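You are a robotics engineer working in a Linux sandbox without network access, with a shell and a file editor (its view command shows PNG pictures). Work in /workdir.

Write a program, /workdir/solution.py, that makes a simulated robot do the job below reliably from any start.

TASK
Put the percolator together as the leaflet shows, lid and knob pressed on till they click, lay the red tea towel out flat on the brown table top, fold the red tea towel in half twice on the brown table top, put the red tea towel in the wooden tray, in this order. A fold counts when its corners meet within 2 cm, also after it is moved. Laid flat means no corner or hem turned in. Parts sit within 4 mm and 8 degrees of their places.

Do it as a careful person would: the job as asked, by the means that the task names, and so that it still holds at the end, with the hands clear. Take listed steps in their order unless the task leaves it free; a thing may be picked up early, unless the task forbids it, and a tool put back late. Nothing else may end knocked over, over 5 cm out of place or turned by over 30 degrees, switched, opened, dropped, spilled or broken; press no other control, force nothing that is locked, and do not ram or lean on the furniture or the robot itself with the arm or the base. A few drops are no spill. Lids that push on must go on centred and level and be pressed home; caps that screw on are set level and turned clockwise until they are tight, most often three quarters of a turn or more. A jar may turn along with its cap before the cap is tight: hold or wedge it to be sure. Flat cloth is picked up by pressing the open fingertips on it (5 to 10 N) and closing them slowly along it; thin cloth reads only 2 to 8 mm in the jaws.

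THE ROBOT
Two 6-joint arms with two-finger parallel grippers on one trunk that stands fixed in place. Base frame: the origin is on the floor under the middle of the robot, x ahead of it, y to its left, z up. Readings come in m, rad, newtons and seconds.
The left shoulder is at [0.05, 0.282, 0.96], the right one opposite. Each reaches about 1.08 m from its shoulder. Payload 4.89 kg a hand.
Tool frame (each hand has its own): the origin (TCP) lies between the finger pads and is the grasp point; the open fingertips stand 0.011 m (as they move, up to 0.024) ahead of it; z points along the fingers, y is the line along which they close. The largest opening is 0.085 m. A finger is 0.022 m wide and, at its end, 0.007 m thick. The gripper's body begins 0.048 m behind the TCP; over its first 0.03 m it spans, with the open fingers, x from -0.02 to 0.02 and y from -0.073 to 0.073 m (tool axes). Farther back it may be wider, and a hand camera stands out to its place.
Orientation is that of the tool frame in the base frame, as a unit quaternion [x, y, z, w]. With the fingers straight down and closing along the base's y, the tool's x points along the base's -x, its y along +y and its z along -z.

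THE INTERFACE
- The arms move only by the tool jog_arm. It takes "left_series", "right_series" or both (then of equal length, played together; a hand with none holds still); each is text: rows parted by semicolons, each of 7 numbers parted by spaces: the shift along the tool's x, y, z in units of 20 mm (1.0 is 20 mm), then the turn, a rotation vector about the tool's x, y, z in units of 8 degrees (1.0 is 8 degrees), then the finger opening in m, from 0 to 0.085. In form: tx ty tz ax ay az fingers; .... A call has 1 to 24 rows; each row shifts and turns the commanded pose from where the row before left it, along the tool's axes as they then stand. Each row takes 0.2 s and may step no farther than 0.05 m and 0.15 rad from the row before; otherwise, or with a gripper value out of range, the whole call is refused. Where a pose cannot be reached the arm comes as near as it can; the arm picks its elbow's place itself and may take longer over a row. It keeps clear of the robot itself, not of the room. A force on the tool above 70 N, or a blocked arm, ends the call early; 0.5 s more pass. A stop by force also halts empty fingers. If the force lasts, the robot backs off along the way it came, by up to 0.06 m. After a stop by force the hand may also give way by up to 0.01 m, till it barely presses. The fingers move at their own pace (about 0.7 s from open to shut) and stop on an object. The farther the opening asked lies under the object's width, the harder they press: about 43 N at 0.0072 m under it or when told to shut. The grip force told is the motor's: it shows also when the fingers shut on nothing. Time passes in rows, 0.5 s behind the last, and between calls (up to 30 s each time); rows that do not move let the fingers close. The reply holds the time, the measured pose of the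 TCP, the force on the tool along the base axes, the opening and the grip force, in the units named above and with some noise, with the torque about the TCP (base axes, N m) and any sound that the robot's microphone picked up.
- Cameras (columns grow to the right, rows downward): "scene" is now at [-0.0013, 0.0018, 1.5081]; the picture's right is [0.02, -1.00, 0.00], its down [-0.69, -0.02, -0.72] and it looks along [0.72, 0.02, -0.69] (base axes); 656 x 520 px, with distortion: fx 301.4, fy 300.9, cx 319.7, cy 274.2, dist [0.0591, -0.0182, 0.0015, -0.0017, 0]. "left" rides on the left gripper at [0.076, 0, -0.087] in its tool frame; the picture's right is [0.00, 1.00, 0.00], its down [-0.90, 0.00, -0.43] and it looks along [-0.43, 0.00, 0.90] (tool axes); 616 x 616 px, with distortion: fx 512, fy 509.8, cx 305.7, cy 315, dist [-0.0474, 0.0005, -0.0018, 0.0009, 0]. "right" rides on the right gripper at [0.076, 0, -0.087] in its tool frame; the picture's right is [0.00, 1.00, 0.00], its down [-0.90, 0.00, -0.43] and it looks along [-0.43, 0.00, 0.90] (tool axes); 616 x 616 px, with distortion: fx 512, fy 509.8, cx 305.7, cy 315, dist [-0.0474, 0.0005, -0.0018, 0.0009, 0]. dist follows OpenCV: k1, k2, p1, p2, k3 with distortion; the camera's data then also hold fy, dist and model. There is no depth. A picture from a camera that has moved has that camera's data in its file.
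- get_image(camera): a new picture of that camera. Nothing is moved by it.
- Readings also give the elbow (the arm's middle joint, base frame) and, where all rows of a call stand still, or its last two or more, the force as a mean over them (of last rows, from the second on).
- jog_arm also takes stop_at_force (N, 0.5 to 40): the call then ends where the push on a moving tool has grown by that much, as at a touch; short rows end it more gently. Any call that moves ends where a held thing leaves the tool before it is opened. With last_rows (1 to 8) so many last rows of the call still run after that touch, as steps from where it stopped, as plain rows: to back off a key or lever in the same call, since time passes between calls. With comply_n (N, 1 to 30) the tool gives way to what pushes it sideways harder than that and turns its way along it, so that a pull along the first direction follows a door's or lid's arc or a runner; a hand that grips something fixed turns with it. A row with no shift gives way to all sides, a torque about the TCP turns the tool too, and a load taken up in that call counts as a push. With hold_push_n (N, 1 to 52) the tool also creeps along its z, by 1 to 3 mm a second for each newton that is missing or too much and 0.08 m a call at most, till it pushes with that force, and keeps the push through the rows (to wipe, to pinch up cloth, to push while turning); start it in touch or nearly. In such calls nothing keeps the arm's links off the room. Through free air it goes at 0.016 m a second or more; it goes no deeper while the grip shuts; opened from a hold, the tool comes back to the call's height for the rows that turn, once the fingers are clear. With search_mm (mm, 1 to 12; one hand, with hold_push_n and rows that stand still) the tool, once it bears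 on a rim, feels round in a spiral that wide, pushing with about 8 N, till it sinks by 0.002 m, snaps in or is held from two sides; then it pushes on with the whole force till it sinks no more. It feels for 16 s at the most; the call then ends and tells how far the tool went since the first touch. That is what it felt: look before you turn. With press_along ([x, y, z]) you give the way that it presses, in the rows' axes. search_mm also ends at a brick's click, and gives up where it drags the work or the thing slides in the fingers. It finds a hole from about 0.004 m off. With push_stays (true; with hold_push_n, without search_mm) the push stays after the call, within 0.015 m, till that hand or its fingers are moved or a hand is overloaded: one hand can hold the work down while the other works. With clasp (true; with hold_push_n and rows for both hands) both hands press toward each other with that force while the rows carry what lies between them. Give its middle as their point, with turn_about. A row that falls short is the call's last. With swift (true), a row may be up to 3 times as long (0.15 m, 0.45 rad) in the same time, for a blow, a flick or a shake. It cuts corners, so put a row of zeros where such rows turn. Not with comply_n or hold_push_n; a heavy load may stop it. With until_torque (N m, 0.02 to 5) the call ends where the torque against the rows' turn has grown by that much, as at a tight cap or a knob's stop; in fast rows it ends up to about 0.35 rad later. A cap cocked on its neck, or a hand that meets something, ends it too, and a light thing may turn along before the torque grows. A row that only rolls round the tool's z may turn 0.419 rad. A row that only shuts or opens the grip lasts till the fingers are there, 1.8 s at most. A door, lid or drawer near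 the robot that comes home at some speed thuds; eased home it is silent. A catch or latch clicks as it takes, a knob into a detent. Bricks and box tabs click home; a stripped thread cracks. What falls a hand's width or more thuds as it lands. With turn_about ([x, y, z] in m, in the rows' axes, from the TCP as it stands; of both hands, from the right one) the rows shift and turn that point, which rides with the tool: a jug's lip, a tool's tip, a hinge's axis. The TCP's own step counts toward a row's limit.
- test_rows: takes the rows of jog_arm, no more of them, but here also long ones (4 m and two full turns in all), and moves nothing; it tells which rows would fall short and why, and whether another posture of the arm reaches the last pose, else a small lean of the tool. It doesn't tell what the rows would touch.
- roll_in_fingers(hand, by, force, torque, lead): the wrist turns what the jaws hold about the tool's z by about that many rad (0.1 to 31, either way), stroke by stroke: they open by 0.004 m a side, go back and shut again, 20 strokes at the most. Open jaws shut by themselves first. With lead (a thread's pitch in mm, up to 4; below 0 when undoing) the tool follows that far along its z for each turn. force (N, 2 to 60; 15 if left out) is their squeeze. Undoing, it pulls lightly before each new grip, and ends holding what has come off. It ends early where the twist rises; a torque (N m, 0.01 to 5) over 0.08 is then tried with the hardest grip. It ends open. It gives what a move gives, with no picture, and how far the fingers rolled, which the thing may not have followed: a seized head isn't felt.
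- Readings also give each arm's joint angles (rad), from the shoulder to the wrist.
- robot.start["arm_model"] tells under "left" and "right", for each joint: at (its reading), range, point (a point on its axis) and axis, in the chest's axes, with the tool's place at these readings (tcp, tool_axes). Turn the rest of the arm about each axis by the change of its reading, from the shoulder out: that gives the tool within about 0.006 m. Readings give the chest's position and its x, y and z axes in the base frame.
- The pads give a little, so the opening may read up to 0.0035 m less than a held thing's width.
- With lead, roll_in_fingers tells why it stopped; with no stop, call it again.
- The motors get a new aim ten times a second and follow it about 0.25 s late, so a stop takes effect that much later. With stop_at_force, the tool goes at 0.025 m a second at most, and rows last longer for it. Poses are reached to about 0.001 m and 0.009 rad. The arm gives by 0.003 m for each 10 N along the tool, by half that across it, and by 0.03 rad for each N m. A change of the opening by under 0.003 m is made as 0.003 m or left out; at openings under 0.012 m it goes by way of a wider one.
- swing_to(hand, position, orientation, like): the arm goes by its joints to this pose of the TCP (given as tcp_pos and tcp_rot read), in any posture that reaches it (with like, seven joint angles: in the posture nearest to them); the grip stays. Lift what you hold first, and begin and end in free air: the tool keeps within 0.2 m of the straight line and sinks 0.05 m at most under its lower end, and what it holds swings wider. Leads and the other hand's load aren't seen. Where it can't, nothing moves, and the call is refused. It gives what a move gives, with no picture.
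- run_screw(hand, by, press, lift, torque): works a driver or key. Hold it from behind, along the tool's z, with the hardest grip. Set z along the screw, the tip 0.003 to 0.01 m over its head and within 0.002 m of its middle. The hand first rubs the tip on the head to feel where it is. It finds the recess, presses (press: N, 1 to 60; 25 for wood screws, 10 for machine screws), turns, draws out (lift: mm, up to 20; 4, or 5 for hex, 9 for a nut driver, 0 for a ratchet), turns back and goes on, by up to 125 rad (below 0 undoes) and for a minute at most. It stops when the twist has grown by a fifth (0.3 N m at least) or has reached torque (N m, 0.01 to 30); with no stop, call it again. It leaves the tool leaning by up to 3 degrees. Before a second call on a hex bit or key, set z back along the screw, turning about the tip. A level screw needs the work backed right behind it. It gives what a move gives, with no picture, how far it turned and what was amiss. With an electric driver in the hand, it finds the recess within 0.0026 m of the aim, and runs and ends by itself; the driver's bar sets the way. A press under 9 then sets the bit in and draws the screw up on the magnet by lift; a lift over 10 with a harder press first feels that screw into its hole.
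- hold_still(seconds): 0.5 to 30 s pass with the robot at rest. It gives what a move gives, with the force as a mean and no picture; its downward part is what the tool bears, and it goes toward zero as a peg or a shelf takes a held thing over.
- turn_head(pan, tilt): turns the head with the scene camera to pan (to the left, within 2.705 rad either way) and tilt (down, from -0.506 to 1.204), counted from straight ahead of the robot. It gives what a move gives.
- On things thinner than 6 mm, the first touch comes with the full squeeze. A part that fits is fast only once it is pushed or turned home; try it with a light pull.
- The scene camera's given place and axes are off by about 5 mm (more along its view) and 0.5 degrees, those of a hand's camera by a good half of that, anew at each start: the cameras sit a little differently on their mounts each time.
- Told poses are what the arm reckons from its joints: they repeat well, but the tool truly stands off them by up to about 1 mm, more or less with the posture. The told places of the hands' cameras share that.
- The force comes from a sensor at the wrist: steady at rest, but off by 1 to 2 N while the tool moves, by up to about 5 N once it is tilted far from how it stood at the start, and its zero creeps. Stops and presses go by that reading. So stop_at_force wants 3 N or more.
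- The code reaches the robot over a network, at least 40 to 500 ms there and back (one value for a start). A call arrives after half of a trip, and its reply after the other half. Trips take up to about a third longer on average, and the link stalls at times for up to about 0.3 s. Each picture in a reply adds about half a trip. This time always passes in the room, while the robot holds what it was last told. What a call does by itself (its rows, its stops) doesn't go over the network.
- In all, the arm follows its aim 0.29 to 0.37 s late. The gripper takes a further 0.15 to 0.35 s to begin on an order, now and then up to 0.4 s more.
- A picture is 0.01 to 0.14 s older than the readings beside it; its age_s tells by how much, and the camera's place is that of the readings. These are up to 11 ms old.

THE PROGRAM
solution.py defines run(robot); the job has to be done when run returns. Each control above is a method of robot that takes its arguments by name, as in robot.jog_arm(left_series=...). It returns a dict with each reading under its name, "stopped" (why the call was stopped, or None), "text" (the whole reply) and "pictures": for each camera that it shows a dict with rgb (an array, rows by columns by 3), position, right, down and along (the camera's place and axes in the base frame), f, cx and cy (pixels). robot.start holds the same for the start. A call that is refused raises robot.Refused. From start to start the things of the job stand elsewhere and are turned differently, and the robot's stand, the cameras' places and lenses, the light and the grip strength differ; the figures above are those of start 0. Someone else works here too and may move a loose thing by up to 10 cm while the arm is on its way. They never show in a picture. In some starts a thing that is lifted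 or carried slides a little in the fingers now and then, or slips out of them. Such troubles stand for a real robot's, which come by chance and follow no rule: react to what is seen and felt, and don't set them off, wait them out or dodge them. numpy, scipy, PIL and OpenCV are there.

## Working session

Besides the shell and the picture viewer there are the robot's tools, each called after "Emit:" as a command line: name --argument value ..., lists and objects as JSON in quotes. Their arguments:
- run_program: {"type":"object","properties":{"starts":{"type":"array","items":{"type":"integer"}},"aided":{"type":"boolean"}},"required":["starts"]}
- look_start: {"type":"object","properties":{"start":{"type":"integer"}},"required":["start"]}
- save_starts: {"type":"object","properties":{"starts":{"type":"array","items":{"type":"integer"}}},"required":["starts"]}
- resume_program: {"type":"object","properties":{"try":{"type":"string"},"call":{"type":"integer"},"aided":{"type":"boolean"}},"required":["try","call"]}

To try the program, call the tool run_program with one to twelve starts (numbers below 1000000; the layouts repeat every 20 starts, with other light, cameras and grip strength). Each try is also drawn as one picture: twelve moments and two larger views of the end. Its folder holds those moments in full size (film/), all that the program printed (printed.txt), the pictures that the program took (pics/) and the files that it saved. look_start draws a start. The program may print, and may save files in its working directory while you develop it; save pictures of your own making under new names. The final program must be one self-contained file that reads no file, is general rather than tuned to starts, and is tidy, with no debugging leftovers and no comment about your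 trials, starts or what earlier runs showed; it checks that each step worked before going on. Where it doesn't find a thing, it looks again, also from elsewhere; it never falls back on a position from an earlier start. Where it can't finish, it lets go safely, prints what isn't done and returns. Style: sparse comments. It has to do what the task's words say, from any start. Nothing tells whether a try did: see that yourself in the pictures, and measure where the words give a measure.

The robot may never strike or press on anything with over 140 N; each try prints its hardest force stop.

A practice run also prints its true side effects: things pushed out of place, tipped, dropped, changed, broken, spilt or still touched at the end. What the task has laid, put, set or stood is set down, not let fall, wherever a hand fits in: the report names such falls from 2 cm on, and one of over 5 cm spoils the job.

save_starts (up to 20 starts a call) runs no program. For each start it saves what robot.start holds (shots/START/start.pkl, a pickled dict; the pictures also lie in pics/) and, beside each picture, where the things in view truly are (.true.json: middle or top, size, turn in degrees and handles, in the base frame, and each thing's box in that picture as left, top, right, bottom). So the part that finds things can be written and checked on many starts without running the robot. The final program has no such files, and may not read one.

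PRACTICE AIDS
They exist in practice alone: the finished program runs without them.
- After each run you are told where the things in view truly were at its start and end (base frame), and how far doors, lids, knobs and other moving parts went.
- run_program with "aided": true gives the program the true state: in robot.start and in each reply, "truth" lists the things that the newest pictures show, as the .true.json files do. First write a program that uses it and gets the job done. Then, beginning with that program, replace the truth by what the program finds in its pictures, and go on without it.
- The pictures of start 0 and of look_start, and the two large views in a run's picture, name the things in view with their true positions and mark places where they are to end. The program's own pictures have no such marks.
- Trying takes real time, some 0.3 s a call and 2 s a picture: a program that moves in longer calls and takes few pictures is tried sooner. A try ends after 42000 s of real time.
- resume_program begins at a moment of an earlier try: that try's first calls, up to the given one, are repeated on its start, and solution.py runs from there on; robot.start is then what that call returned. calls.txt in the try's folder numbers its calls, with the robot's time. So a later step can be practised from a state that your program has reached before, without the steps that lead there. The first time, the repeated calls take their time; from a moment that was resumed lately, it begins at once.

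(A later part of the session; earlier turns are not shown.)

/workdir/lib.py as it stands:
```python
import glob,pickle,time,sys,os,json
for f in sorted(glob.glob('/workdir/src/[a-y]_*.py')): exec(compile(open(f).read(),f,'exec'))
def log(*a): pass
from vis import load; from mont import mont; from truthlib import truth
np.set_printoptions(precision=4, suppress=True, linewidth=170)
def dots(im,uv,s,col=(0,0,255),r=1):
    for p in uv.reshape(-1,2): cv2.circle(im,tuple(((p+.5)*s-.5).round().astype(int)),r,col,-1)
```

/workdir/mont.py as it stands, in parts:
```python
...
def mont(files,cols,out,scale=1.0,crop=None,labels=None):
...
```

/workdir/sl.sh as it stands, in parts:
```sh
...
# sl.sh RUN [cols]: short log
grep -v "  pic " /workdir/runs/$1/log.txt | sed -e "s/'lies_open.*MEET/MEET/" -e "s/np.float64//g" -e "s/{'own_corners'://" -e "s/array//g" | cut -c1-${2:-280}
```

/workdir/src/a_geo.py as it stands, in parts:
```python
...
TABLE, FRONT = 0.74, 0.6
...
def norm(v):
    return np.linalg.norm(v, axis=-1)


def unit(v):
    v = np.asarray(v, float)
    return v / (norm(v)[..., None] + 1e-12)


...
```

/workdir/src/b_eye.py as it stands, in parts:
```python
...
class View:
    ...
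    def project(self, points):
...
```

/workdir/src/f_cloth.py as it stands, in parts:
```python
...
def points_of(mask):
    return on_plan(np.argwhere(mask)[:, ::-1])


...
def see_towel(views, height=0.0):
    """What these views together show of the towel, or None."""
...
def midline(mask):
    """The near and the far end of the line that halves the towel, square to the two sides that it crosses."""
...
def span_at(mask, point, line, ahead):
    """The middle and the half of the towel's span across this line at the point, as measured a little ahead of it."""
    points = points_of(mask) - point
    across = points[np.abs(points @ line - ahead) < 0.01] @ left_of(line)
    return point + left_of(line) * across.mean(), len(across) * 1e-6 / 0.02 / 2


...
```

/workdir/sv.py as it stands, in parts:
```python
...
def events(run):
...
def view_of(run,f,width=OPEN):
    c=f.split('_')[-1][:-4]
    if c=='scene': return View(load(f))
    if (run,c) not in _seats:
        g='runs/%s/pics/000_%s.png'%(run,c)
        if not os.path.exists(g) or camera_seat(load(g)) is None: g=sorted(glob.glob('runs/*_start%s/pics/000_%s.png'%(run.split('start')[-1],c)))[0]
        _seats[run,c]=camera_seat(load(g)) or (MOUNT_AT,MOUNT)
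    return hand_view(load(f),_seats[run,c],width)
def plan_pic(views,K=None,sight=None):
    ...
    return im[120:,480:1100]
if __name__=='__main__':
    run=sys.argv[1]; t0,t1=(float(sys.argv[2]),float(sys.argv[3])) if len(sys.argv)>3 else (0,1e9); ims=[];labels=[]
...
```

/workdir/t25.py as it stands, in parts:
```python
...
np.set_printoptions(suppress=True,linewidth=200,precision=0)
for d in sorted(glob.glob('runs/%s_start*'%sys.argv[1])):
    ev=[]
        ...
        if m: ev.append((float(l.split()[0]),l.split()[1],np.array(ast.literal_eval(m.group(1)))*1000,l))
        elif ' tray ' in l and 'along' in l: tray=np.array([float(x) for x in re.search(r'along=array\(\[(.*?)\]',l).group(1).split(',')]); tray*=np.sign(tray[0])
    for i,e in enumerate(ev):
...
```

View /workdir/v/a.png

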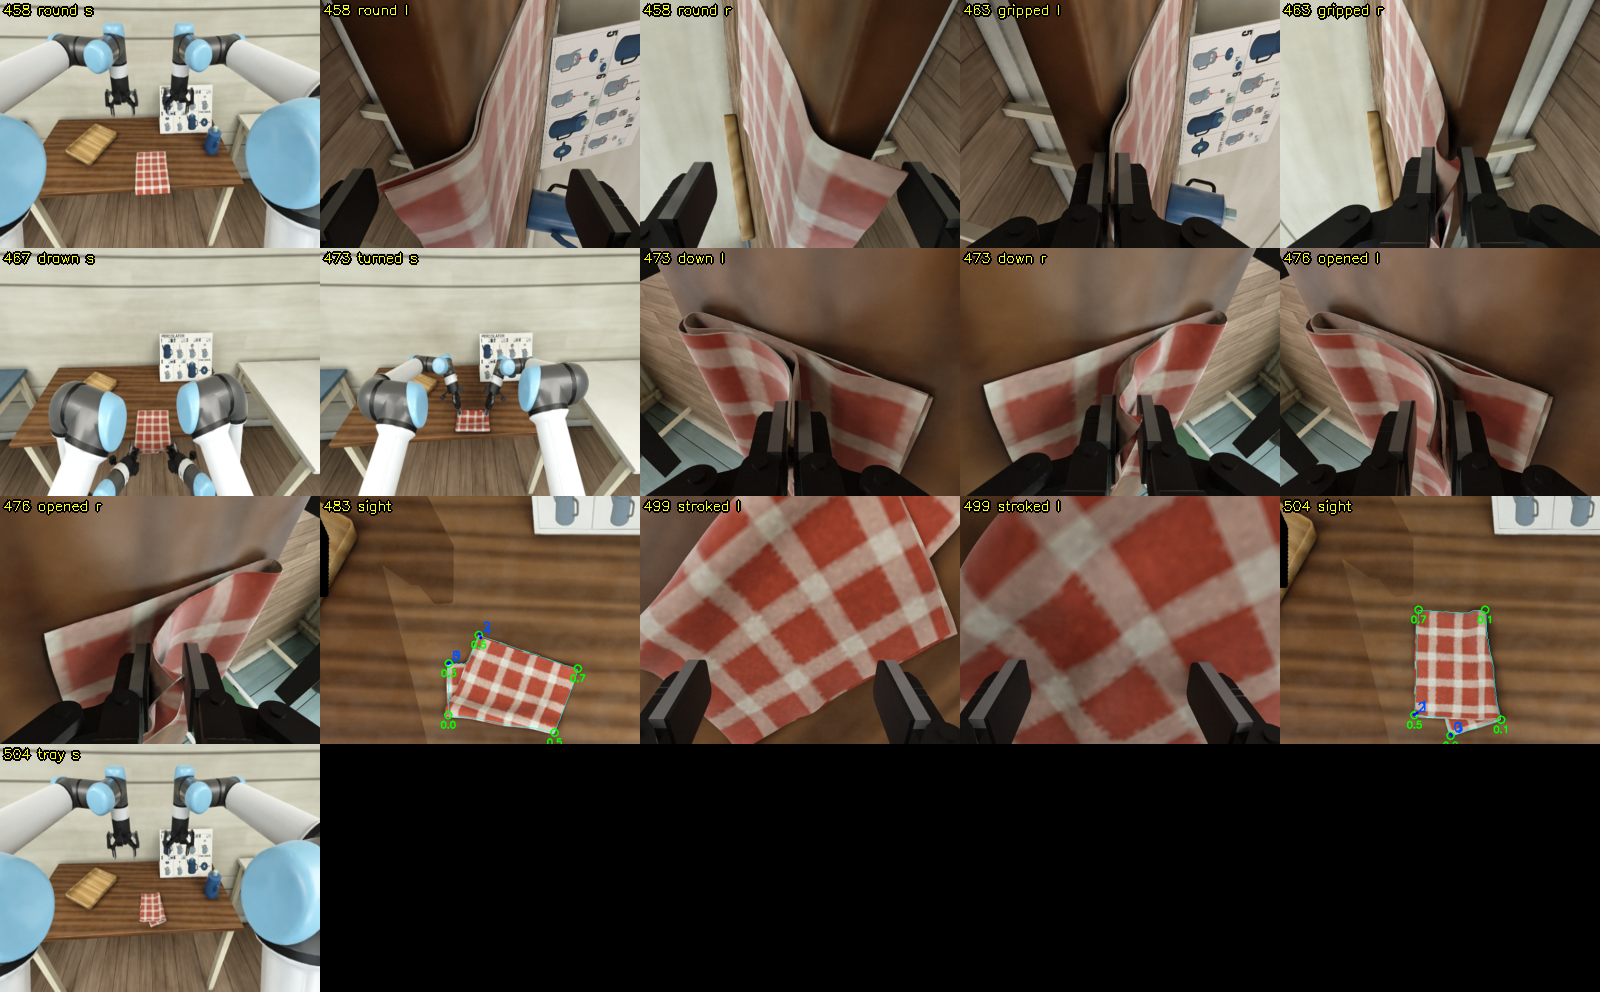

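```bash
cd /workdir; cat > t26.py <<'E'
exec(open('sv.py').read().split("if __name__")[0])
for d in sorted(glob.glob('runs/%s_start*'%sys.argv[1])):
    run=d[5:]; ev=events(run)
    for i,e in enumerate(ev):
        if e['what']!='turned': continue
        dr=next(x for x in ev[i::-1] if x['what']=='drawn'); s=next(x for x in ev[i::-1] if x['what']=='sight')
        sight=see_towel([view_of(run,f) for f in s['pics'][-2:]])
        near,far=midline(sight.mask); line=unit(far-near)
        ch=np.array(re.findall(r'\[(.*?)\]',dr['line'])[1].split(),float)
        K=dr['K']; o=np.argsort(K[:,0]); need=K[o[2:],1].mean()-K[o[:2],1].mean()
        out=[]
        for a in (0.012,0.02,0.04):
            (f,h),(l,h2)=span_at(sight.mask,near,line,a),span_at(sight.mask,far,line,-0.02)
            out.append((l[1]-f[1]+ch[1]-need, l[1]+h2-f[1]-h+ch[1]-need))
        print(run[-3:],'need %.1f'%(need*1000),np.round(np.array(out).ravel()*1000,1),'far x err %.1f'%((far[0]+ch[0]-np.radians(ch[2])*h-K[o[2:],0].mean())*1000), 'survey far err %.1f'%((far[0]-s['K'][o[2:],0].mean())*1000), 'left near %.1f'%((span_at(sight.mask,near,line,0.02)[0][1]+span_at(sight.mask,near,line,0.02)[1]-s['K'][o[:2],1].mean())*1000))
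E
python3 t26.py 042
```

```text
125 need -2.0 [-0.   0.5 -0.4  0.1 -0.8 -0. ] far x err 1.0 survey far err 2.0 left near 5.1
126 need 16.0 [ -9.1  -7.4  -9.6  -7.8 -10.4  -8.8] far x err 3.1 survey far err 4.9 left near 5.4
127 need 6.5 [-3.1 -2.  -3.6 -2.6 -4.  -3.1] far x err 6.8 survey far err 5.4 left near 3.5
128 need -9.0 [-0.1  0.3 -0.6  0.2 -0.6  0.6] far x err 2.1 survey far err 1.9 left near 3.1
129 need 11.0 [-1.4 -4.7 -1.9 -5.  -2.9 -5.8] far x err 6.0 survey far err 3.3 left near 4.5
130 need -5.5 [-1.1 -0.3 -1.5 -0.7 -1.8 -1. ] far x err -1.0 survey far err -0.8 left near 2.7
131 need 6.5 [-2.8 -1.5 -2.9 -1.5 -3.4 -1.6] far x err 2.9 survey far err 2.6 left near 5.6
132 need 7.0 [-1.6 -0.5 -2.2 -1.  -2.9 -1.1] far x err 4.4 survey far err 5.2 left near 2.9
133 need -7.0 [ 0.1  1.4 -0.5  1.1 -0.9  0.4] far x err 8.8 survey far err 7.8 left near 6.1
134 need 8.0 [-8.7 -6.8 -9.1 -7.2 -9.3 -7.2] far x err 3.6 survey far err 5.4 left near 6.0
135 need 3.0 [-1.2 -0.7 -1.8 -1.2 -2.3 -1.6] far x err 1.7 survey far err 5.2 left near 4.9
```

```bash
cd /workdir && for s in 124 125 126 127 133 134 135; do echo "== $s"; grep -E "flat\?|== hem|iron|covered|!!" runs/042_start$s/log.txt | grep -v snap | sed -E 's/\{.own_corners.*lies_open.: ([0-9.]+).*/ open \1/; s/\[\(array.*//; s/np.float64//g' | cut -c1-200; done
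```

```text
== 124
 26.7   !! 18 ["stopped in row 2 (right hand): the force on the tool changed by as much as was asked; the commanded pose now lies on the row's line, as far along as the tool go"]
 48.1   !! 31 ["stopped in row 14 (right hand): the force on the tool changed by as much as was asked; the commanded pose now lies on the row's line, as far along as the tool g"]
 67.3   !! 44 ["stopped in row 4 (right hand): the force on the tool changed by as much as was asked; the commanded pose now lies on the row's line, as far along as the tool go"]
 85.3   !! 57 ["stopped in row 2 (right hand): the force on the tool changed by as much as was asked; the commanded pose now lies on the row's line, as far along as the tool go"]
110.6   !! 73 ["stopped in row 3 (right hand): the force on the tool changed by as much as was asked; the commanded pose now lies on the row's line, as far along as the tool go"]
219.6   !! 134 ["stopped in row 16 (right hand): the force on the tool changed by as much as was asked; the commanded pose now lies on the row's line, as far along as the tool g"]
226.2 covered 0.38 (-0.29+0.16j)  open 0.45
264.2   !! 158 ["stopped in row 11 (left hand): the force on the tool changed by as much as was asked; the commanded pose now lies on the row's line, as far along as the tool go"]
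270.8 covered 0.88 (0.52+0.17j)  open 0.65
279.8 flat? 0.696 [0.327  0.3738 0.2146 0.2462 0.4017 0.4341] [(96, (0.41)), (95, (0.48)), (90, -0.5), (89, (0.68))]  open 0.69
279.8 == hem True False 
310.7   !! 189 ["stopped in row 8 (left hand): the force on the tool changed by as much as was asked; the commanded pose now lies on the row's line, as far along as the tool got"]
317.2 covered 0.89 (0.55+0j)  open 0.66
326.3 flat? 0.736 [0.3629 0.3401 0.2267 0.2381 0.4402 0.4012] [(90, (0.7)), (91, (0.53)), (90, -0.5), (88, (0.59))]  open 0.72
326.3 iron [0.7197 0.199 ] [-0.0129  0.9999] 0.082
344.7 iron [ 0.7222 -0.166 ] [ 0.0129 -0.9999] 0.082
362.6 flat? 0.753 [0.382  0.3387 0.2247 0.2441 0.4556 0.4008] [(95, (0.58)), (97, (0.49)), (90, -0.5), (85, (0.37))]  open 0.74
362.6 == hem True True 
393.4   !! 235 ["stopped in row 10 (right hand): the force on the tool changed by as much as was asked; the commanded pose now lies on the row's line, as far along as the tool g"]
412.6 flat? 0.866 [0.3853 0.3433 0.2697 0.2786 0.4682 0.4422] [(94, (0.66)), (90, (0.71)), (92, (0.01)), (91, (0.49))]  open 0.86
412.6 iron [0.6678 0.191 ] [0.0029 1.    ] 0.082
426.9 iron [ 0.6658 -0.194 ] [-0.0029 -1.    ] 0.082
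441.2 iron [0.8953 0.158 ] [0.0029 1.    ] 0.082
456.2 iron [ 0.9042 -0.19  ] [-0.0029 -1.    ] 0.082
474.3 flat? 0.911 [0.3837 0.3751 0.2747 0.2781 0.4681 0.4706] [(88, (0.47)), (90, -0.5), (90, (0.2)), (91, (0.48))]  open 0.92
474.3 == hem True False 
491.8   !! 283 ['stopped in row 8 (right hand): the held thing left the tool; the commanded pose is now the measured one']
506.3   !! 293 ["stopped in row 12 (left hand): the force on the tool changed by as much as was asked; the commanded pose now lies on the row's line, as far along as the tool go"]
512.9 covered 0.97 (0.54+0.12j)  open 0.71
522.0 flat? 0.783 [0.3784 0.3852 0.224  0.2439 0.4433 0.4519] [(94, (0.45)), (95, (0.42)), (90, -0.5), (91, (0.66))]  open 0.78
522.0 iron [0.7317 0.187 ] [0.0379 0.9993] 0.082
540.2 iron [ 0.6993 -0.1919] [-0.0379 -0.9993] 0.082
565.3 flat? 0.784 [0.3752 0.384  0.2267 0.2429 0.442  0.4505] [(96, (0.35)), (93, (0.47)), (90, -0.5), (89, (0.67))]  open 0.78
565.3 == hem True True 
594.8   !! 341 ["stopped in row 8 (left hand): the force on the tool changed by as much as was asked; the commanded pose now lies on the row's line, as far along as the tool got"]
614.9 flat? 0.958 [0.3822 0.387  0.2693 0.2781 0.4679 0.4761] [(100, (0.12)), (91, (0.5)), (90, -0.5), (83, (0.43))]  open 0.96
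614.9 iron [0.6645 0.194 ] [-0.0135  0.9999] 0.082
628.9 iron [ 0.664  -0.1931] [ 0.0135 -0.9999] 0.082
647.4 iron [0.8963 0.2106] [0.6975 0.7166] 0.082
665.4 flat? 0.959 [0.383  0.3845 0.274  0.2786 0.4718 0.474 ] [(98, (0.31)), (87, (0.41)), (90, -0.5), (85, (0.53))]  open 0.96
665.4 == hem True False 
696.1   !! 392 ["stopped in row 10 (left hand): the force on the tool changed by as much as was asked; the commanded pose now lies on the row's line, as far along as the tool go"]
703.4 covered 0.93 (0.54+0.11j)  open 0.77
712.5 flat? 0.875 [0.4025 0.3969 0.2108 0.2464 0.4649 0.4552] [(90, -0.5), (91, (0.71)), (90, -0.5), (77, (-0.12))]  open 0.86
712.5 iron [0.726  0.2171] [-0.6793  0.7339] 0.082
729.9 flat? 0.871 [0.4049 0.3896 0.2222 0.2446 0.4716 0.4491] [(90, -0.5), (94, (0.62)), (90, -0.5), (84, (0.19))]  open 0.84
729.9 == hem True False 
761.6   !! 432 ["stopped in row 16 (right hand): the force on the tool changed by as much as was asked; the commanded pose now lies on the row's line, as far along as the tool g"]
768.1 covered 0.9 (0.56+0.16j)  open 0.75
777.2 flat? 0.849 [0.4153 0.4199 0.2193 0.2446 0.4812 0.4738] [(90, (0.69)), (92, (0.51)), (92, (0.37)), (94, (0.58))]  open 0.84
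777.2 == hem True True 
809.8   !! 463 ["stopped in row 17 (left hand): the force on the tool changed by as much as was asked; the commanded pose now lies on the row's line, as far along as the tool go"]
== 125
 19.1   !! 12 ["stopped in row 2 (right hand): the force on the tool changed by as much as was asked; the commanded pose now lies on the row's line, as far along as the tool go"]
 30.7   !! 21 ['stopped in row 5 (right hand): the held thing left the tool; the commanded pose is now the measured one']
 57.5   !! 38 ["stopped in row 14 (right hand): the force on the tool changed by as much as was asked; the commanded pose now lies on the row's line, as far along as the tool g"]
 75.1   !! 51 ["stopped in row 5 (right hand): the force on the tool changed by as much as was asked; the commanded pose now lies on the row's line, as far along as the tool go"]
 92.6   !! 63 ["stopped in row 6 (right hand): the force on the tool changed by as much as was asked; the commanded pose now lies on the row's line, as far along as the tool go"]
115.6   !! 79 ["stopped in row 3 (right hand): the force on the tool changed by as much as was asked; the commanded pose now lies on the row's line, as far along as the tool go"]
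225.8   !! 142 ["stopped in row 21 (left hand): the force on the tool changed by as much as was asked; the commanded pose now lies on the row's line, as far along as the tool go"]
232.2 covered 0.35 -0.13j  open 0.43
268.4   !! 166 ["stopped in row 10 (left hand): the force on the tool changed by as much as was asked; the commanded pose now lies on the row's line, as far along as the tool go"]
274.7 covered 0.86 (0.44+0.12j)  open 0.6
283.2 flat? 0.669 [0.3509 0.3478 0.1908 0.238  0.4076 0.4108] [(89, (-0.07)), (84, (0.57)), (90, -0.5), (91, (0.7))]  open 0.65
283.2 == hem True False 
312.7   !! 197 ["stopped in row 10 (left hand): the force on the tool changed by as much as was asked; the commanded pose now lies on the row's line, as far along as the tool go"]
319.1 covered 0.95 (0.49+0.13j)  open 0.66
327.6 flat? 0.73 [0.3526 0.3574 0.2172 0.2476 0.4276 0.4204] [(96, (0.15)), (92, (0.63)), (90, -0.5), (90, (0.52))]  open 0.72
327.6 iron [0.7377 0.1911] [0.0384 0.9993] 0.082
341.5 iron [ 0.7087 -0.163 ] [-0.0384 -0.9993] 0.082
365.6 flat? 0.72 [0.35   0.3578 0.2127 0.247  0.4287 0.4145] [(91, (0.38)), (95, (0.56)), (90, -0.5), (90, (0.52))]  open 0.71
365.6 == hem True False 
395.8   !! 245 ["stopped in row 6 (right hand): the force on the tool changed by as much as was asked; the commanded pose now lies on the row's line, as far along as the tool go"]
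402.2 covered 0.91 (0.5+0.04j)  open 0.62
410.8 flat? 0.692 [0.3412 0.3411 0.2245 0.2352 0.4137 0.4089] [(99, (-0.08)), (95, (0.58)), (90, -0.5), (88, (0.63))]  open 0.68
410.8 == hem True False 
441.7   !! 276 ["stopped in row 20 (right hand): the force on the tool changed by as much as was asked; the commanded pose now lies on the row's line, as far along as the tool g"]
448.1 covered 0.99 (0.47+0.06j)  open 0.76
456.6 flat? 0.803 [0.4164 0.3835 0.2165 0.2432 0.4723 0.4489] [(89, (0.63)), (96, (0.49)), (90, -0.5), (86, (0.51))]  open 0.78
456.6 == hem True True 
487.9   !! 307 ["stopped in row 17 (left hand): the force on the tool changed by as much as was asked; the commanded pose now lies on the row's line, as far along as the tool go"]
506.0 flat? 0.991 [0.418  0.39   0.2563 0.275  0.499  0.4669] [(92, (0.55)), (92, (0.63)), (90, -0.5), (93, (0.59))]  open 1.0
506.0 iron [0.8951 0.1839] [0.7105 0.7037] 0.082
522.3 flat? 0.988 [0.4176 0.3767 0.2713 0.2742 0.5002 0.4617] [(88, (0.58)), (91, (0.68)), (90, -0.5), (89, (0.47))]  open 0.99
522.3 == hem True False 
553.3   !! 346 ["stopped in row 17 (right hand): the force on the tool changed by as much as was asked; the commanded pose now lies on the row's line, as far along as the tool g"]
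559.7 covered 1.0 (0.42-0j)  open 0.78
568.2 flat? 0.87 [0.3923 0.4187 0.2229 0.2428 0.4504 0.4834] [(90, -0.5), (93, (0.64)), (86, (0.6)), (85, (0.52))]  open 0.87
568.2 iron [0.7095 0.1785] [-0.7071  0.7071] 0.082
586.6 flat? 0.877 [0.4084 0.4197 0.2386 0.244  0.4751 0.4833] [(109, (-0.15)), (91, (0.71)), (88, (0.58)), (84, (0.55))]  open 0.87
586.6 == hem True False 
618.1   !! 386 ["stopped in row 16 (right hand): the force on the tool changed by as much as was asked; the commanded pose now lies on the row's line, as far along as the tool g"]
624.5 covered 0.9 (0.48+0.11j)  open 0.74
633.1 flat? 0.837 [0.4156 0.4231 0.2128 0.2369 0.4831 0.4681] [(92, (0.61)), (91, (0.67)), (82, (-0.49)), (92, (0.6))]  open 0.82
633.1 == hem True True 
664.1   !! 417 ["stopped in row 17 (left hand): the force on the tool changed by as much as was asked; the commanded pose now lies on the row's line, as far along as the tool go"]
683.0 flat? 1.0 [0.4187 0.4059 0.2697 0.276  0.5031 0.4855] [(93, (0.59)), (91, (0.63)), (108, (-0.46)), (91, (0.54))]  open 1.0
683.0 iron [0.9092 0.1958] [0.713  0.7012] 0.082
699.5 flat? 0.997 [0.4191 0.4171 0.279  0.2746 0.5012 0.5016] [(94, (0.57)), (88, (0.66)), (84, (0.38)), (89, (0.67))]  open 1.0
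== 126
 31.1   !! 18 ["stopped in row 2 (right hand): the force on the tool changed by as much as was asked; the commanded pose now lies on the row's line, as far along as the tool go"]
 56.0   !! 32 ["stopped in row 14 (right hand): the force on the tool changed by as much as was asked; the commanded pose now lies on the row's line, as far along as the tool g"]
 77.9   !! 45 ["stopped in row 5 (right hand): the force on the tool changed by as much as was asked; the commanded pose now lies on the row's line, as far along as the tool go"]
100.7   !! 59 ["stopped in row 2 (right hand): the force on the tool changed by as much as was asked; the commanded pose now lies on the row's line, as far along as the tool go"]
125.6   !! 73 ["stopped in row 6 (right hand): the force on the tool changed by as much as was asked; the commanded pose now lies on the row's line, as far along as the tool go"]
213.3   !! 117 ["stopped in row 14 (left hand): the force on the tool changed by as much as was asked; the commanded pose now lies on the row's line, as far along as the tool go"]
318.7   !! 164 ["stopped in row 17 (right hand): the force on the tool changed by as much as was asked; the commanded pose now lies on the row's line, as far along as the tool g"]
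325.6 covered 0.95 (0.49+0.01j)  open 0.73
336.7 flat? 0.804 [0.4155 0.4221 0.2207 0.2168 0.4721 0.4729] [(93, (0.65)), (96, (0.44)), (84, (0.23)), (88, (0.57))]  open 0.79
336.7 == hem True True 
373.8   !! 195 ["stopped in row 17 (right hand): the force on the tool changed by as much as was asked; the commanded pose now lies on the row's line, as far along as the tool g"]
395.7 flat? 0.971 [0.4193 0.4118 0.268  0.2508 0.4826 0.4968] [(91, (0.75)), (91, (0.57)), (94, (0.54)), (112, (-0.39))]  open 0.98
395.7 iron [ 0.8887 -0.2015] [ 0.6911 -0.7227] 0.082
418.7 flat? 0.974 [0.4179 0.4138 0.2691 0.2592 0.4893 0.4959] [(91, (0.72)), (90, (0.58)), (95, (0.54)), (101, (0.13))]  open 0.98
418.7 == hem True False 
459.2   !! 235 ["stopped in row 4 (right hand): the force on the tool changed by as much as was asked; the commanded pose now lies on the row's line, as far along as the tool go"]
466.1 covered 1.0 (0.43-0.02j)  open 0.76
477.2 flat? 0.873 [0.4143 0.4195 0.2381 0.2409 0.4794 0.4822] [(96, (0.63)), (89, (0.64)), (83, (0.45)), (82, (0.18))]  open 0.88
477.2 == hem True True 
514.1   !! 266 ["stopped in row 17 (left hand): the force on the tool changed by as much as was asked; the commanded pose now lies on the row's line, as far along as the tool go"]
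534.7 flat? 0.992 [0.4211 0.4133 0.2754 0.2753 0.4964 0.5032] [(87, (0.71)), (85, (0.58)), (91, (0.66)), (96, (0.35))]  open 1.0
== 127
 20.0   !! 12 ["stopped in row 2 (right hand): the force on the tool changed by as much as was asked; the commanded pose now lies on the row's line, as far along as the tool go"]
 40.1   !! 25 ["stopped in row 14 (right hand): the force on the tool changed by as much as was asked; the commanded pose now lies on the row's line, as far along as the tool g"]
 58.7   !! 38 ["stopped in row 4 (right hand): the force on the tool changed by as much as was asked; the commanded pose now lies on the row's line, as far along as the tool go"]
 76.7   !! 51 ["stopped in row 2 (right hand): the force on the tool changed by as much as was asked; the commanded pose now lies on the row's line, as far along as the tool go"]
 99.1   !! 67 ["stopped in row 6 (right hand): the force on the tool changed by as much as was asked; the commanded pose now lies on the row's line, as far along as the tool go"]
205.2   !! 126 ["stopped in row 16 (left hand): the force on the tool changed by as much as was asked; the commanded pose now lies on the row's line, as far along as the tool go"]
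211.7 covered 0.3 (0.01-0.2j)  open 0.41
248.9   !! 150 ["stopped in row 12 (right hand): the force on the tool changed by as much as was asked; the commanded pose now lies on the row's line, as far along as the tool g"]
255.3 covered 0.99 (0.37+0.09j)  open 0.71
264.1 flat? 0.805 [0.3796 0.3839 0.247  0.2468 0.4558 0.4534] [(89, (0.69)), (89, (0.71)), (86, (0.19)), (83, (0.26))]  open 0.81
264.1 iron [0.7178 0.2022] [0.0514 0.9987] 0.082
277.7 iron [ 0.6987 -0.1772] [-0.0514 -0.9987] 0.082
302.1 flat? 0.808 [0.3819 0.3855 0.2473 0.2449 0.4583 0.4534] [(92, (0.61)), (91, (0.72)), (88, (0.24)), (81, (0.25))]  open 0.81
302.1 == hem True True 
331.7   !! 198 ["stopped in row 9 (right hand): the force on the tool changed by as much as was asked; the commanded pose now lies on the row's line, as far along as the tool go"]
350.8 flat? 0.924 [0.3826 0.3802 0.2798 0.2799 0.4724 0.4737] [(93, (0.58)), (88, (0.6)), (90, (0.6)), (95, (0.44))]  open 0.92
350.8 iron [0.6594 0.19  ] [0. 1.] 0.082
365.5 iron [ 0.6585 -0.194 ] [-0. -1.] 0.082
379.5 iron [0.8992 0.189 ] [0. 1.] 0.082
394.5 iron [ 0.8983 -0.194 ] [ 0. -1.] 0.082
411.9 flat? 1.006 [0.4123 0.4156 0.2765 0.2772 0.4968 0.4993] [(102, (0.28)), (92, (0.65)), (90, (0.68)), (93, (0.43))]  open 1.0
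== 133
 27.2   !! 16 ["stopped in row 2 (right hand): the force on the tool changed by as much as was asked; the commanded pose now lies on the row's line, as far along as the tool go"]
 50.2   !! 30 ["stopped in row 14 (right hand): the force on the tool changed by as much as was asked; the commanded pose now lies on the row's line, as far along as the tool g"]
 70.1   !! 43 ["stopped in row 5 (right hand): the force on the tool changed by as much as was asked; the commanded pose now lies on the row's line, as far along as the tool go"]
 97.2   !! 61 ["stopped in row 2 (right hand): the force on the tool changed by as much as was asked; the commanded pose now lies on the row's line, as far along as the tool go"]
116.2   !! 74 ['stopped in row 5 (right hand): the held thing left the tool; the commanded pose is now the measured one']
147.0   !! 95 ["stopped in row 3 (right hand): the force on the tool changed by as much as was asked; the commanded pose now lies on the row's line, as far along as the tool go"]
194.0   !! 123 ["stopped in row 15 (left hand): the force on the tool changed by as much as was asked; the commanded pose now lies on the row's line, as far along as the tool go"]
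292.2   !! 170 ["stopped in row 18 (right hand): the force on the tool changed by as much as was asked; the commanded pose now lies on the row's line, as far along as the tool g"]
298.8 covered 1.0 (0.43+0.04j)  open 0.8
308.7 flat? 0.879 [0.416  0.4173 0.2467 0.2483 0.4843 0.4849] [(97, (0.35)), (87, (0.69)), (83, (0.3)), (88, (-0.06))]  open 0.89
308.7 == hem True True 
342.9   !! 201 ["stopped in row 17 (right hand): the force on the tool changed by as much as was asked; the commanded pose now lies on the row's line, as far along as the tool g"]
362.5 flat? 0.996 [0.416  0.4007 0.2777 0.2671 0.4805 0.5008] [(92, (0.51)), (89, (0.73)), (96, (0.52)), (90, -0.5)]  open 1.0
362.5 iron [ 0.9095 -0.1945] [ 0.7107 -0.7035] 0.082
384.1 flat? 1.008 [0.4176 0.4176 0.2766 0.2831 0.5053 0.5   ] [(89, (0.63)), (92, (0.69)), (100, (0.43)), (89, (0.65))]  open 1.0
524.7   !! 297 ['stopped in row 5 (left hand): the held thing left the tool; the commanded pose is now the measured one']
== 134
 34.0   !! 18 ["stopped in row 2 (right hand): the force on the tool changed by as much as was asked; the commanded pose now lies on the row's line, as far along as the tool go"]
 59.5   !! 31 ["stopped in row 14 (right hand): the force on the tool changed by as much as was asked; the commanded pose now lies on the row's line, as far along as the tool g"]
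 84.0   !! 44 ["stopped in row 4 (right hand): the force on the tool changed by as much as was asked; the commanded pose now lies on the row's line, as far along as the tool go"]
107.7   !! 57 ["stopped in row 2 (right hand): the force on the tool changed by as much as was asked; the commanded pose now lies on the row's line, as far along as the tool go"]
138.7   !! 73 ["stopped in row 3 (right hand): the force on the tool changed by as much as was asked; the commanded pose now lies on the row's line, as far along as the tool go"]
308.5   !! 150 ["stopped in row 15 (left hand): the force on the tool changed by as much as was asked; the commanded pose now lies on the row's line, as far along as the tool go"]
315.8 covered 0.83 (0.3+0.27j)  open 0.68
328.4 flat? 0.794 [0.4148 0.4069 0.1664 0.2752 0.4877 0.4369] [(105, (0.11)), (88, (0.7)), (90, -0.5), (98, (0.41))]  open 0.77
328.4 == hem True True 
369.2   !! 181 ["stopped in row 17 (left hand): the force on the tool changed by as much as was asked; the commanded pose now lies on the row's line, as far along as the tool go"]
390.6 flat? 0.997 [0.4171 0.4037 0.2704 0.2773 0.5009 0.4856] [(98, (0.36)), (90, (0.74)), (90, -0.5), (91, (0.65))]  open 1.0
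390.6 iron [0.9078 0.2012] [0.7052 0.709 ] 0.082
415.8 flat? 0.995 [0.4166 0.4091 0.27   0.2765 0.4998 0.4903] [(101, (0.27)), (92, (0.64)), (107, (-0.08)), (90, (0.72))]  open 1.0
485.6   !! 233 ['stopped in row 4 (left hand): the held thing left the tool; the commanded pose is now the measured one']
== 135
 91.7   !! 56 ["stopped in row 14 (right hand): the force on the tool changed by as much as was asked; the commanded pose now lies on the row's line, as far along as the tool g"]
111.2   !! 69 ["stopped in row 5 (right hand): the force on the tool changed by as much as was asked; the commanded pose now lies on the row's line, as far along as the tool go"]
123.3   !! 78 ['stopped in row 5 (right hand): the held thing left the tool; the commanded pose is now the measured one']
138.5   !! 89 ['heard: thud', 'stopped in row 8 (right hand): the held thing left the tool; the commanded pose is now the measured one']
159.6   !! 104 ["stopped in row 2 (right hand): the force on the tool changed by as much as was asked; the commanded pose now lies on the row's line, as far along as the tool go"]
182.3   !! 119 ["stopped in row 3 (right hand): the force on the tool changed by as much as was asked; the commanded pose now lies on the row's line, as far along as the tool go"]
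325.6   !! 196 ["stopped in row 15 (left hand): the force on the tool changed by as much as was asked; the commanded pose now lies on the row's line, as far along as the tool go"]
422.4   !! 244 ["stopped in row 17 (right hand): the force on the tool changed by as much as was asked; the commanded pose now lies on the row's line, as far along as the tool g"]
429.1 covered 0.98 (0.52-0.09j)  open 0.82
438.5 flat? 0.956 [0.4132 0.4137 0.2602 0.2075 0.4543 0.4934] [(106, (-0.05)), (86, (0.54)), (97, (0.2)), (90, -0.5)]  open 0.96
438.5 iron [0.6737 0.1749] [-0.9976 -0.0688] 0.082
453.5 iron [0.939  0.1918] [0.9976 0.0688] 0.082
471.2 iron [ 0.9284 -0.1616] [ 0.7541 -0.6568] 0.082
496.5 flat? 0.972 [0.4121 0.413  0.2696 0.2187 0.463  0.4939] [(90, (0.76)), (90, (0.7)), (92, (0.51)), (90, -0.5)]  open 0.98
496.5 == hem True True 
529.7   !! 297 ["stopped in row 17 (right hand): the force on the tool changed by as much as was asked; the commanded pose now lies on the row's line, as far along as the tool g"]
548.6 flat? 0.99 [0.4185 0.4165 0.2739 0.2724 0.4969 0.5009] [(97, (0.55)), (87, (0.63)), (94, (0.44)), (91, (0.57))]  open 0.99
601.2   !! 340 ['stopped in row 4 (left hand): the held thing left the tool; the commanded pose is now the measured one']
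672.5   !! 384 ['stopped in row 5 (left hand): the held thing left the tool; the commanded pose is now the measured one']
```

```bash
cd /workdir && cat > t27.py <<'E'
# t27.py RUNNO: the accepted flat state of each start: truth and corner crops
exec(open('sv.py').read().split("if __name__")[0])
ims=[];labels=[]
for d in sorted(glob.glob('runs/%s_start*'%sys.argv[1])):
    run=d[5:]; ev=events(run)
    for i,e in enumerate(ev):
        if e['what']=='flat?' and i+1<len(ev) and ev[i+1]['what'] in('moved?','over') :
            K=e['K']; s=next(x for x in ev[i::-1] if x['what']=='sight')
            print(run[-3:],e['t'],np.round(norm(K-np.roll(K,1,0))*1000),np.round((K[:,2]-TABLE)*1000),re.sub(r"np.float64|\{'own_corners.*?\]\],",'',e['line'])[12:].strip())
            vs=[view_of(run,f) for f in s['pics'][-2:]]; c=K[:,:2].mean(0); tiles=[]
            for sx,sy in((1,1),(1,-1),(-1,1),(-1,-1)):
                k=K[np.argmax((K[:,:2]-c)@[sx*1.5,sy])][:2]; v=min(vs,key=lambda v:abs(v.pos[1]-k[1])); o=k-np.array([sx,sy])*0.02
                r,q=np.mgrid[0:200,0:200]; P=np.dstack([o[0]-(r-100)/2500,o[1]-(q-100)/2500,np.full(r.shape,TABLE)])
                im=cv2.remap(v.rgb,v.project(P).astype(np.float32),None,cv2.INTER_CUBIC)[...,::-1].copy()
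                cv2.circle(im,(int(100-(k[1]-o[1])*2500),int(100-(k[0]-o[0])*2500)),2,(255,0,0),-1); tiles.append(im)
            ims.append(np.vstack([np.hstack(tiles[:2]),np.hstack(tiles[2:])])); labels.append(run[-3:])
mont(ims,4,'v/a.png',1,labels=labels)
E
python3 t27.py 042
```

```text
125 699.5 [418. 273. 414. 275.] [1. 8. 1. 1.] 0.997 [0.4191 0.4171 0.279  0.2746 0.5012 0.5016] [(94, (0.57)), (88, (0.66)), (84, (0.38)), (89, (0.67))]  'lies_open': 1.0, 'top_z': 0.748}
126 534.7 [417. 275. 409. 274.] [2. 1. 1. 5.] 0.992 [0.4211 0.4133 0.2754 0.2753 0.4964 0.5032] [(87, (0.71)), (85, (0.58)), (91, (0.66)), (96, (0.35))]  'lies_open': 1.0, 'top_z': 0.747}
127 411.9 [413. 274. 415. 273.] [ 1.  1.  2. 10.] 1.006 [0.4123 0.4156 0.2765 0.2772 0.4968 0.4993] [(102, (0.28)), (92, (0.65)), (90, (0.68)), (93, (0.43))]  'lies_open': 1.0, 'top_z': 0.754}
128 508.6 [413. 275. 418. 276.] [1. 4. 1. 2.] 0.995 [0.4177 0.4141 0.2769 0.275  0.5017 0.4965] [(90, (0.76)), (93, (0.54)), (90, (0.7)), (93, (0.57))]  'lies_open': 1.0, 'top_z': 0.746}
129 525.1 [402. 265. 412. 270.] [13.  2.  1.  1.] 0.964 [0.414  0.4076 0.2717 0.2692 0.4996 0.4839] [(82, (0.5)), (92, (0.55)), (97, (0.27)), (88, (0.63))]  'lies_open': 0.97, 'top_z': 0.757}
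130 362.1 [419. 275. 411. 276.] [1. 1. 1. 1.] 0.987 [0.417  0.4082 0.2739 0.2784 0.4949 0.4979] [(91, (0.6)), (88, (0.64)), (90, (0.35)), (94, (0.6))]  'lies_open': 1.0, 'top_z': 0.75}
131 440.7 [415. 263. 407. 274.] [3. 8. 1. 1.] 0.977 [0.419  0.4128 0.2705 0.2747 0.5036 0.4909] [(81, (0.16)), (86, (0.61)), (84, (0.26)), (98, (0.39))]  'lies_open': 0.98, 'top_z': 0.751}
132 693.1 [413. 274. 418. 272.] [2. 4. 2. 4.] 0.992 [0.4167 0.4142 0.2745 0.2754 0.4989 0.4975] [(90, (0.75)), (94, (0.44)), (89, (0.61)), (89, (0.62))]  'lies_open': 1.0, 'top_z': 0.747}
133 384.1 [413. 275. 417. 273.] [1. 2. 1. 9.] 1.008 [0.4176 0.4176 0.2766 0.2831 0.5053 0.5   ] [(89, (0.63)), (92, (0.69)), (100, (0.43)), (89, (0.65))]  'lies_open': 1.0, 'top_z': 0.753}
134 415.8 [406. 270. 416. 274.] [1. 1. 1. 1.] 0.995 [0.4166 0.4091 0.27   0.2765 0.4998 0.4903] [(101, (0.27)), (92, (0.64)), (107, (-0.08)), (90, (0.72))]  'lies_open': 1.0, 'top_z': 0.746}
135 548.6 [414. 273. 414. 270.] [1. 1. 1. 9.] 0.99 [0.4185 0.4165 0.2739 0.2724 0.4969 0.5009] [(97, (0.55)), (87, (0.63)), (94, (0.44)), (91, (0.57))]  'lies_open': 0.99, 'top_z': 0.749}
```

View /workdir/v/a.png

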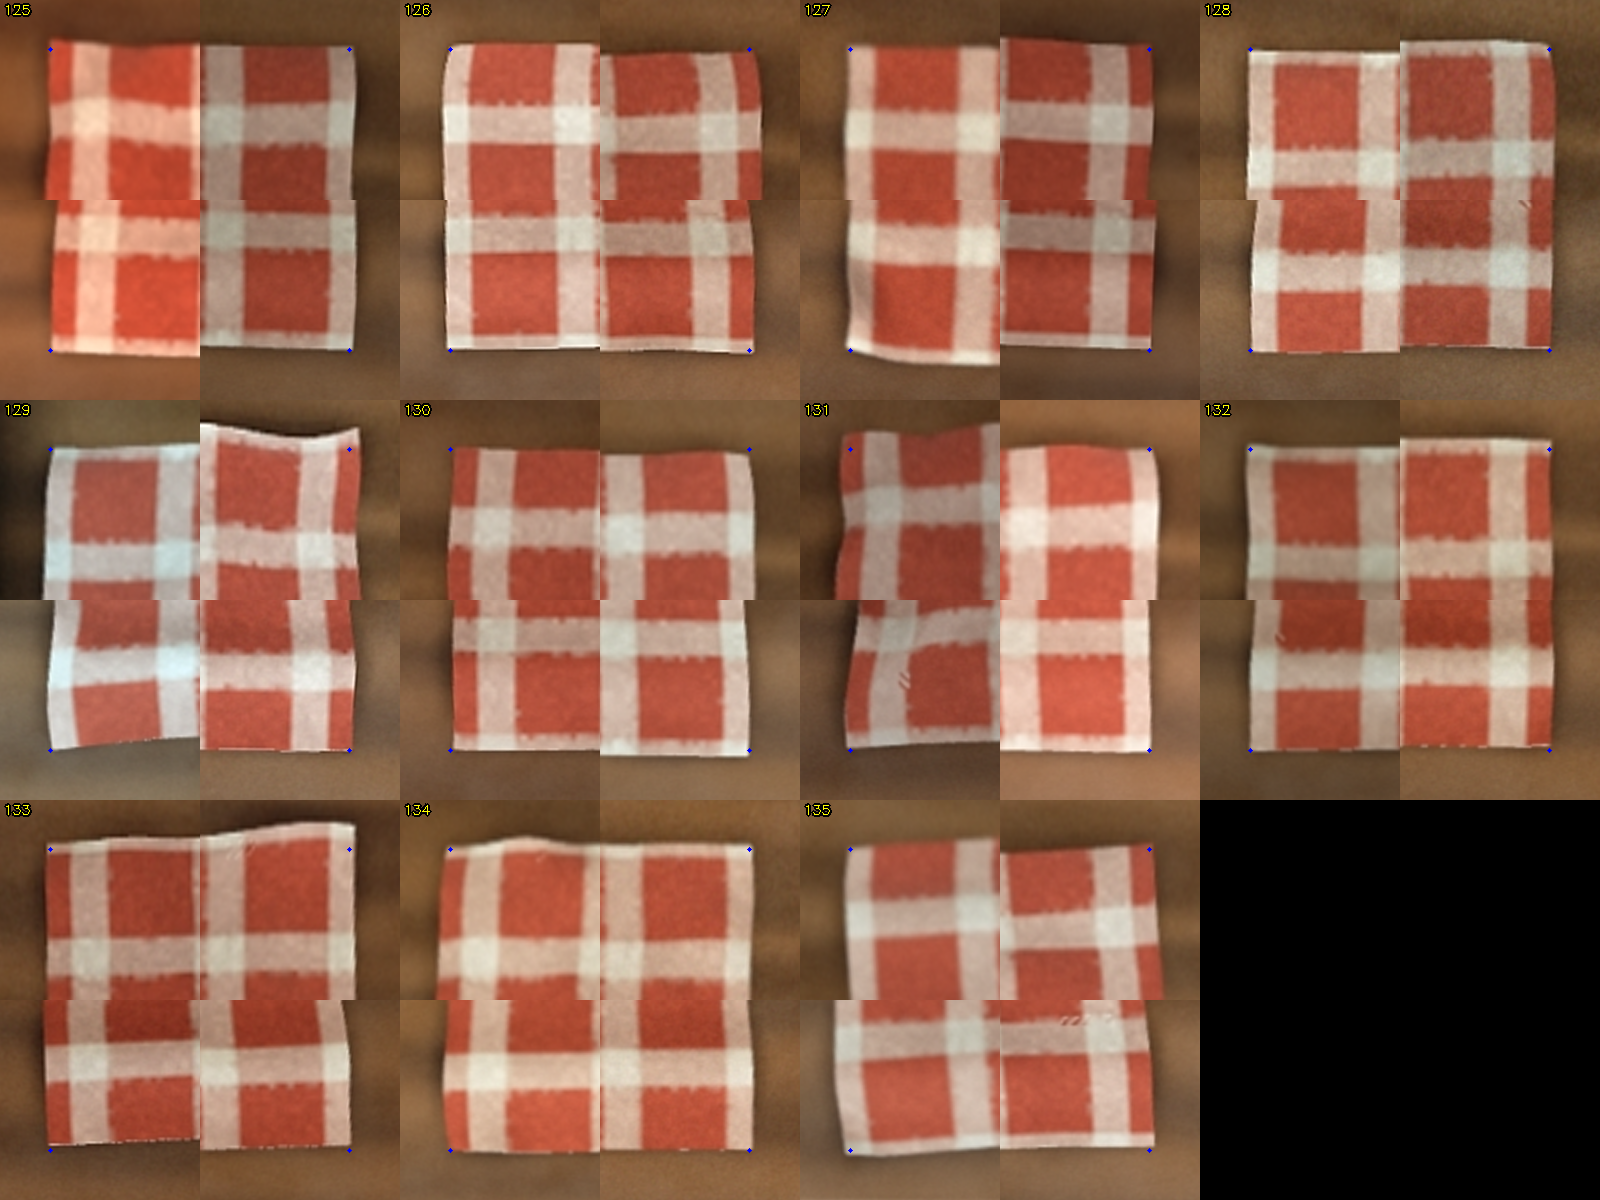

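```bash
cd /workdir && cat > t26.py <<'E'
exec(open('sv.py').read().split("if __name__")[0])
ims=[];labels=[]
for d in sorted(glob.glob('runs/%s_start*'%sys.argv[1])):
    run=d[5:]; ev=events(run)
    for i,e in enumerate(ev):
        if e['what']!='turned': continue
        dr=next(x for x in ev[i::-1] if x['what']=='drawn'); s=next(x for x in ev[i::-1] if x['what']=='sight')
        vs=[view_of(run,f) for f in s['pics'][-2:]]
        out=[]
        for h in (0,0.004):
            sight=see_towel(vs,h)
            P=points_of(sight.mask); yl,yr=P[:,1].max(),P[:,1].min(); K=s['K']; o=np.argsort(K[:,0])
            out.append([ (P[np.abs(P[:,1]-y)<0.008,0].max()-K[o[2:],0].mean())*1000 for y in (yl-0.015,yl-0.03,(yl+yr)/2,yr+0.025)])
        print(run[-3:],np.round(out,1).tolist(),np.round((K[o[2:],0]-K[o[2:],0].mean())*1000,1))
        ims.append(plan_pic(vs,K,sight)[150:480,190:490]); labels.append(run[-3:])
mont(ims,4,'v/a.png',1.3,labels=labels)
E
python3 t26.py 042
```

```text
125 [[2.5, 2.5, 1.5, 1.5], [-0.5, 0.5, -0.5, -0.5]] [-0.5  0.5]
126 [[6.0, 6.0, 5.0, 4.0], [4.0, 4.0, 2.0, 2.0]] [-3.  3.]
127 [[5.5, 5.5, 5.5, 5.5], [3.5, 3.5, 2.5, 2.5]] [-1.5  1.5]
128 [[2.0, 1.0, 2.0, 2.0], [0.0, -1.0, 0.0, -1.0]] [-2.  2.]
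129 [[3.5, 2.5, 3.5, 6.5], [1.5, 0.5, 0.5, 4.5]] [-2.5  2.5]
130 [[-1.0, -1.0, -1.0, -2.0], [-3.0, -3.0, -4.0, -4.0]] [-1.  1.]
131 [[3.5, 3.5, 2.5, 3.5], [1.5, 1.5, 0.5, 1.5]] [-3.5  3.5]
132 [[3.5, 3.5, 5.5, 6.5], [1.5, 1.5, 3.5, 4.5]] [-0.5  0.5]
133 [[6.5, 6.5, 8.5, 9.5], [4.5, 3.5, 5.5, 7.5]] [-1.5  1.5]
134 [[5.5, 4.5, 5.5, 4.5], [3.5, 2.5, 3.5, 2.5]] [-0.5  0.5]
135 [[5.5, 5.5, 4.5, 3.5], [3.5, 3.5, 2.5, 1.5]] [-2.5  2.5]
```

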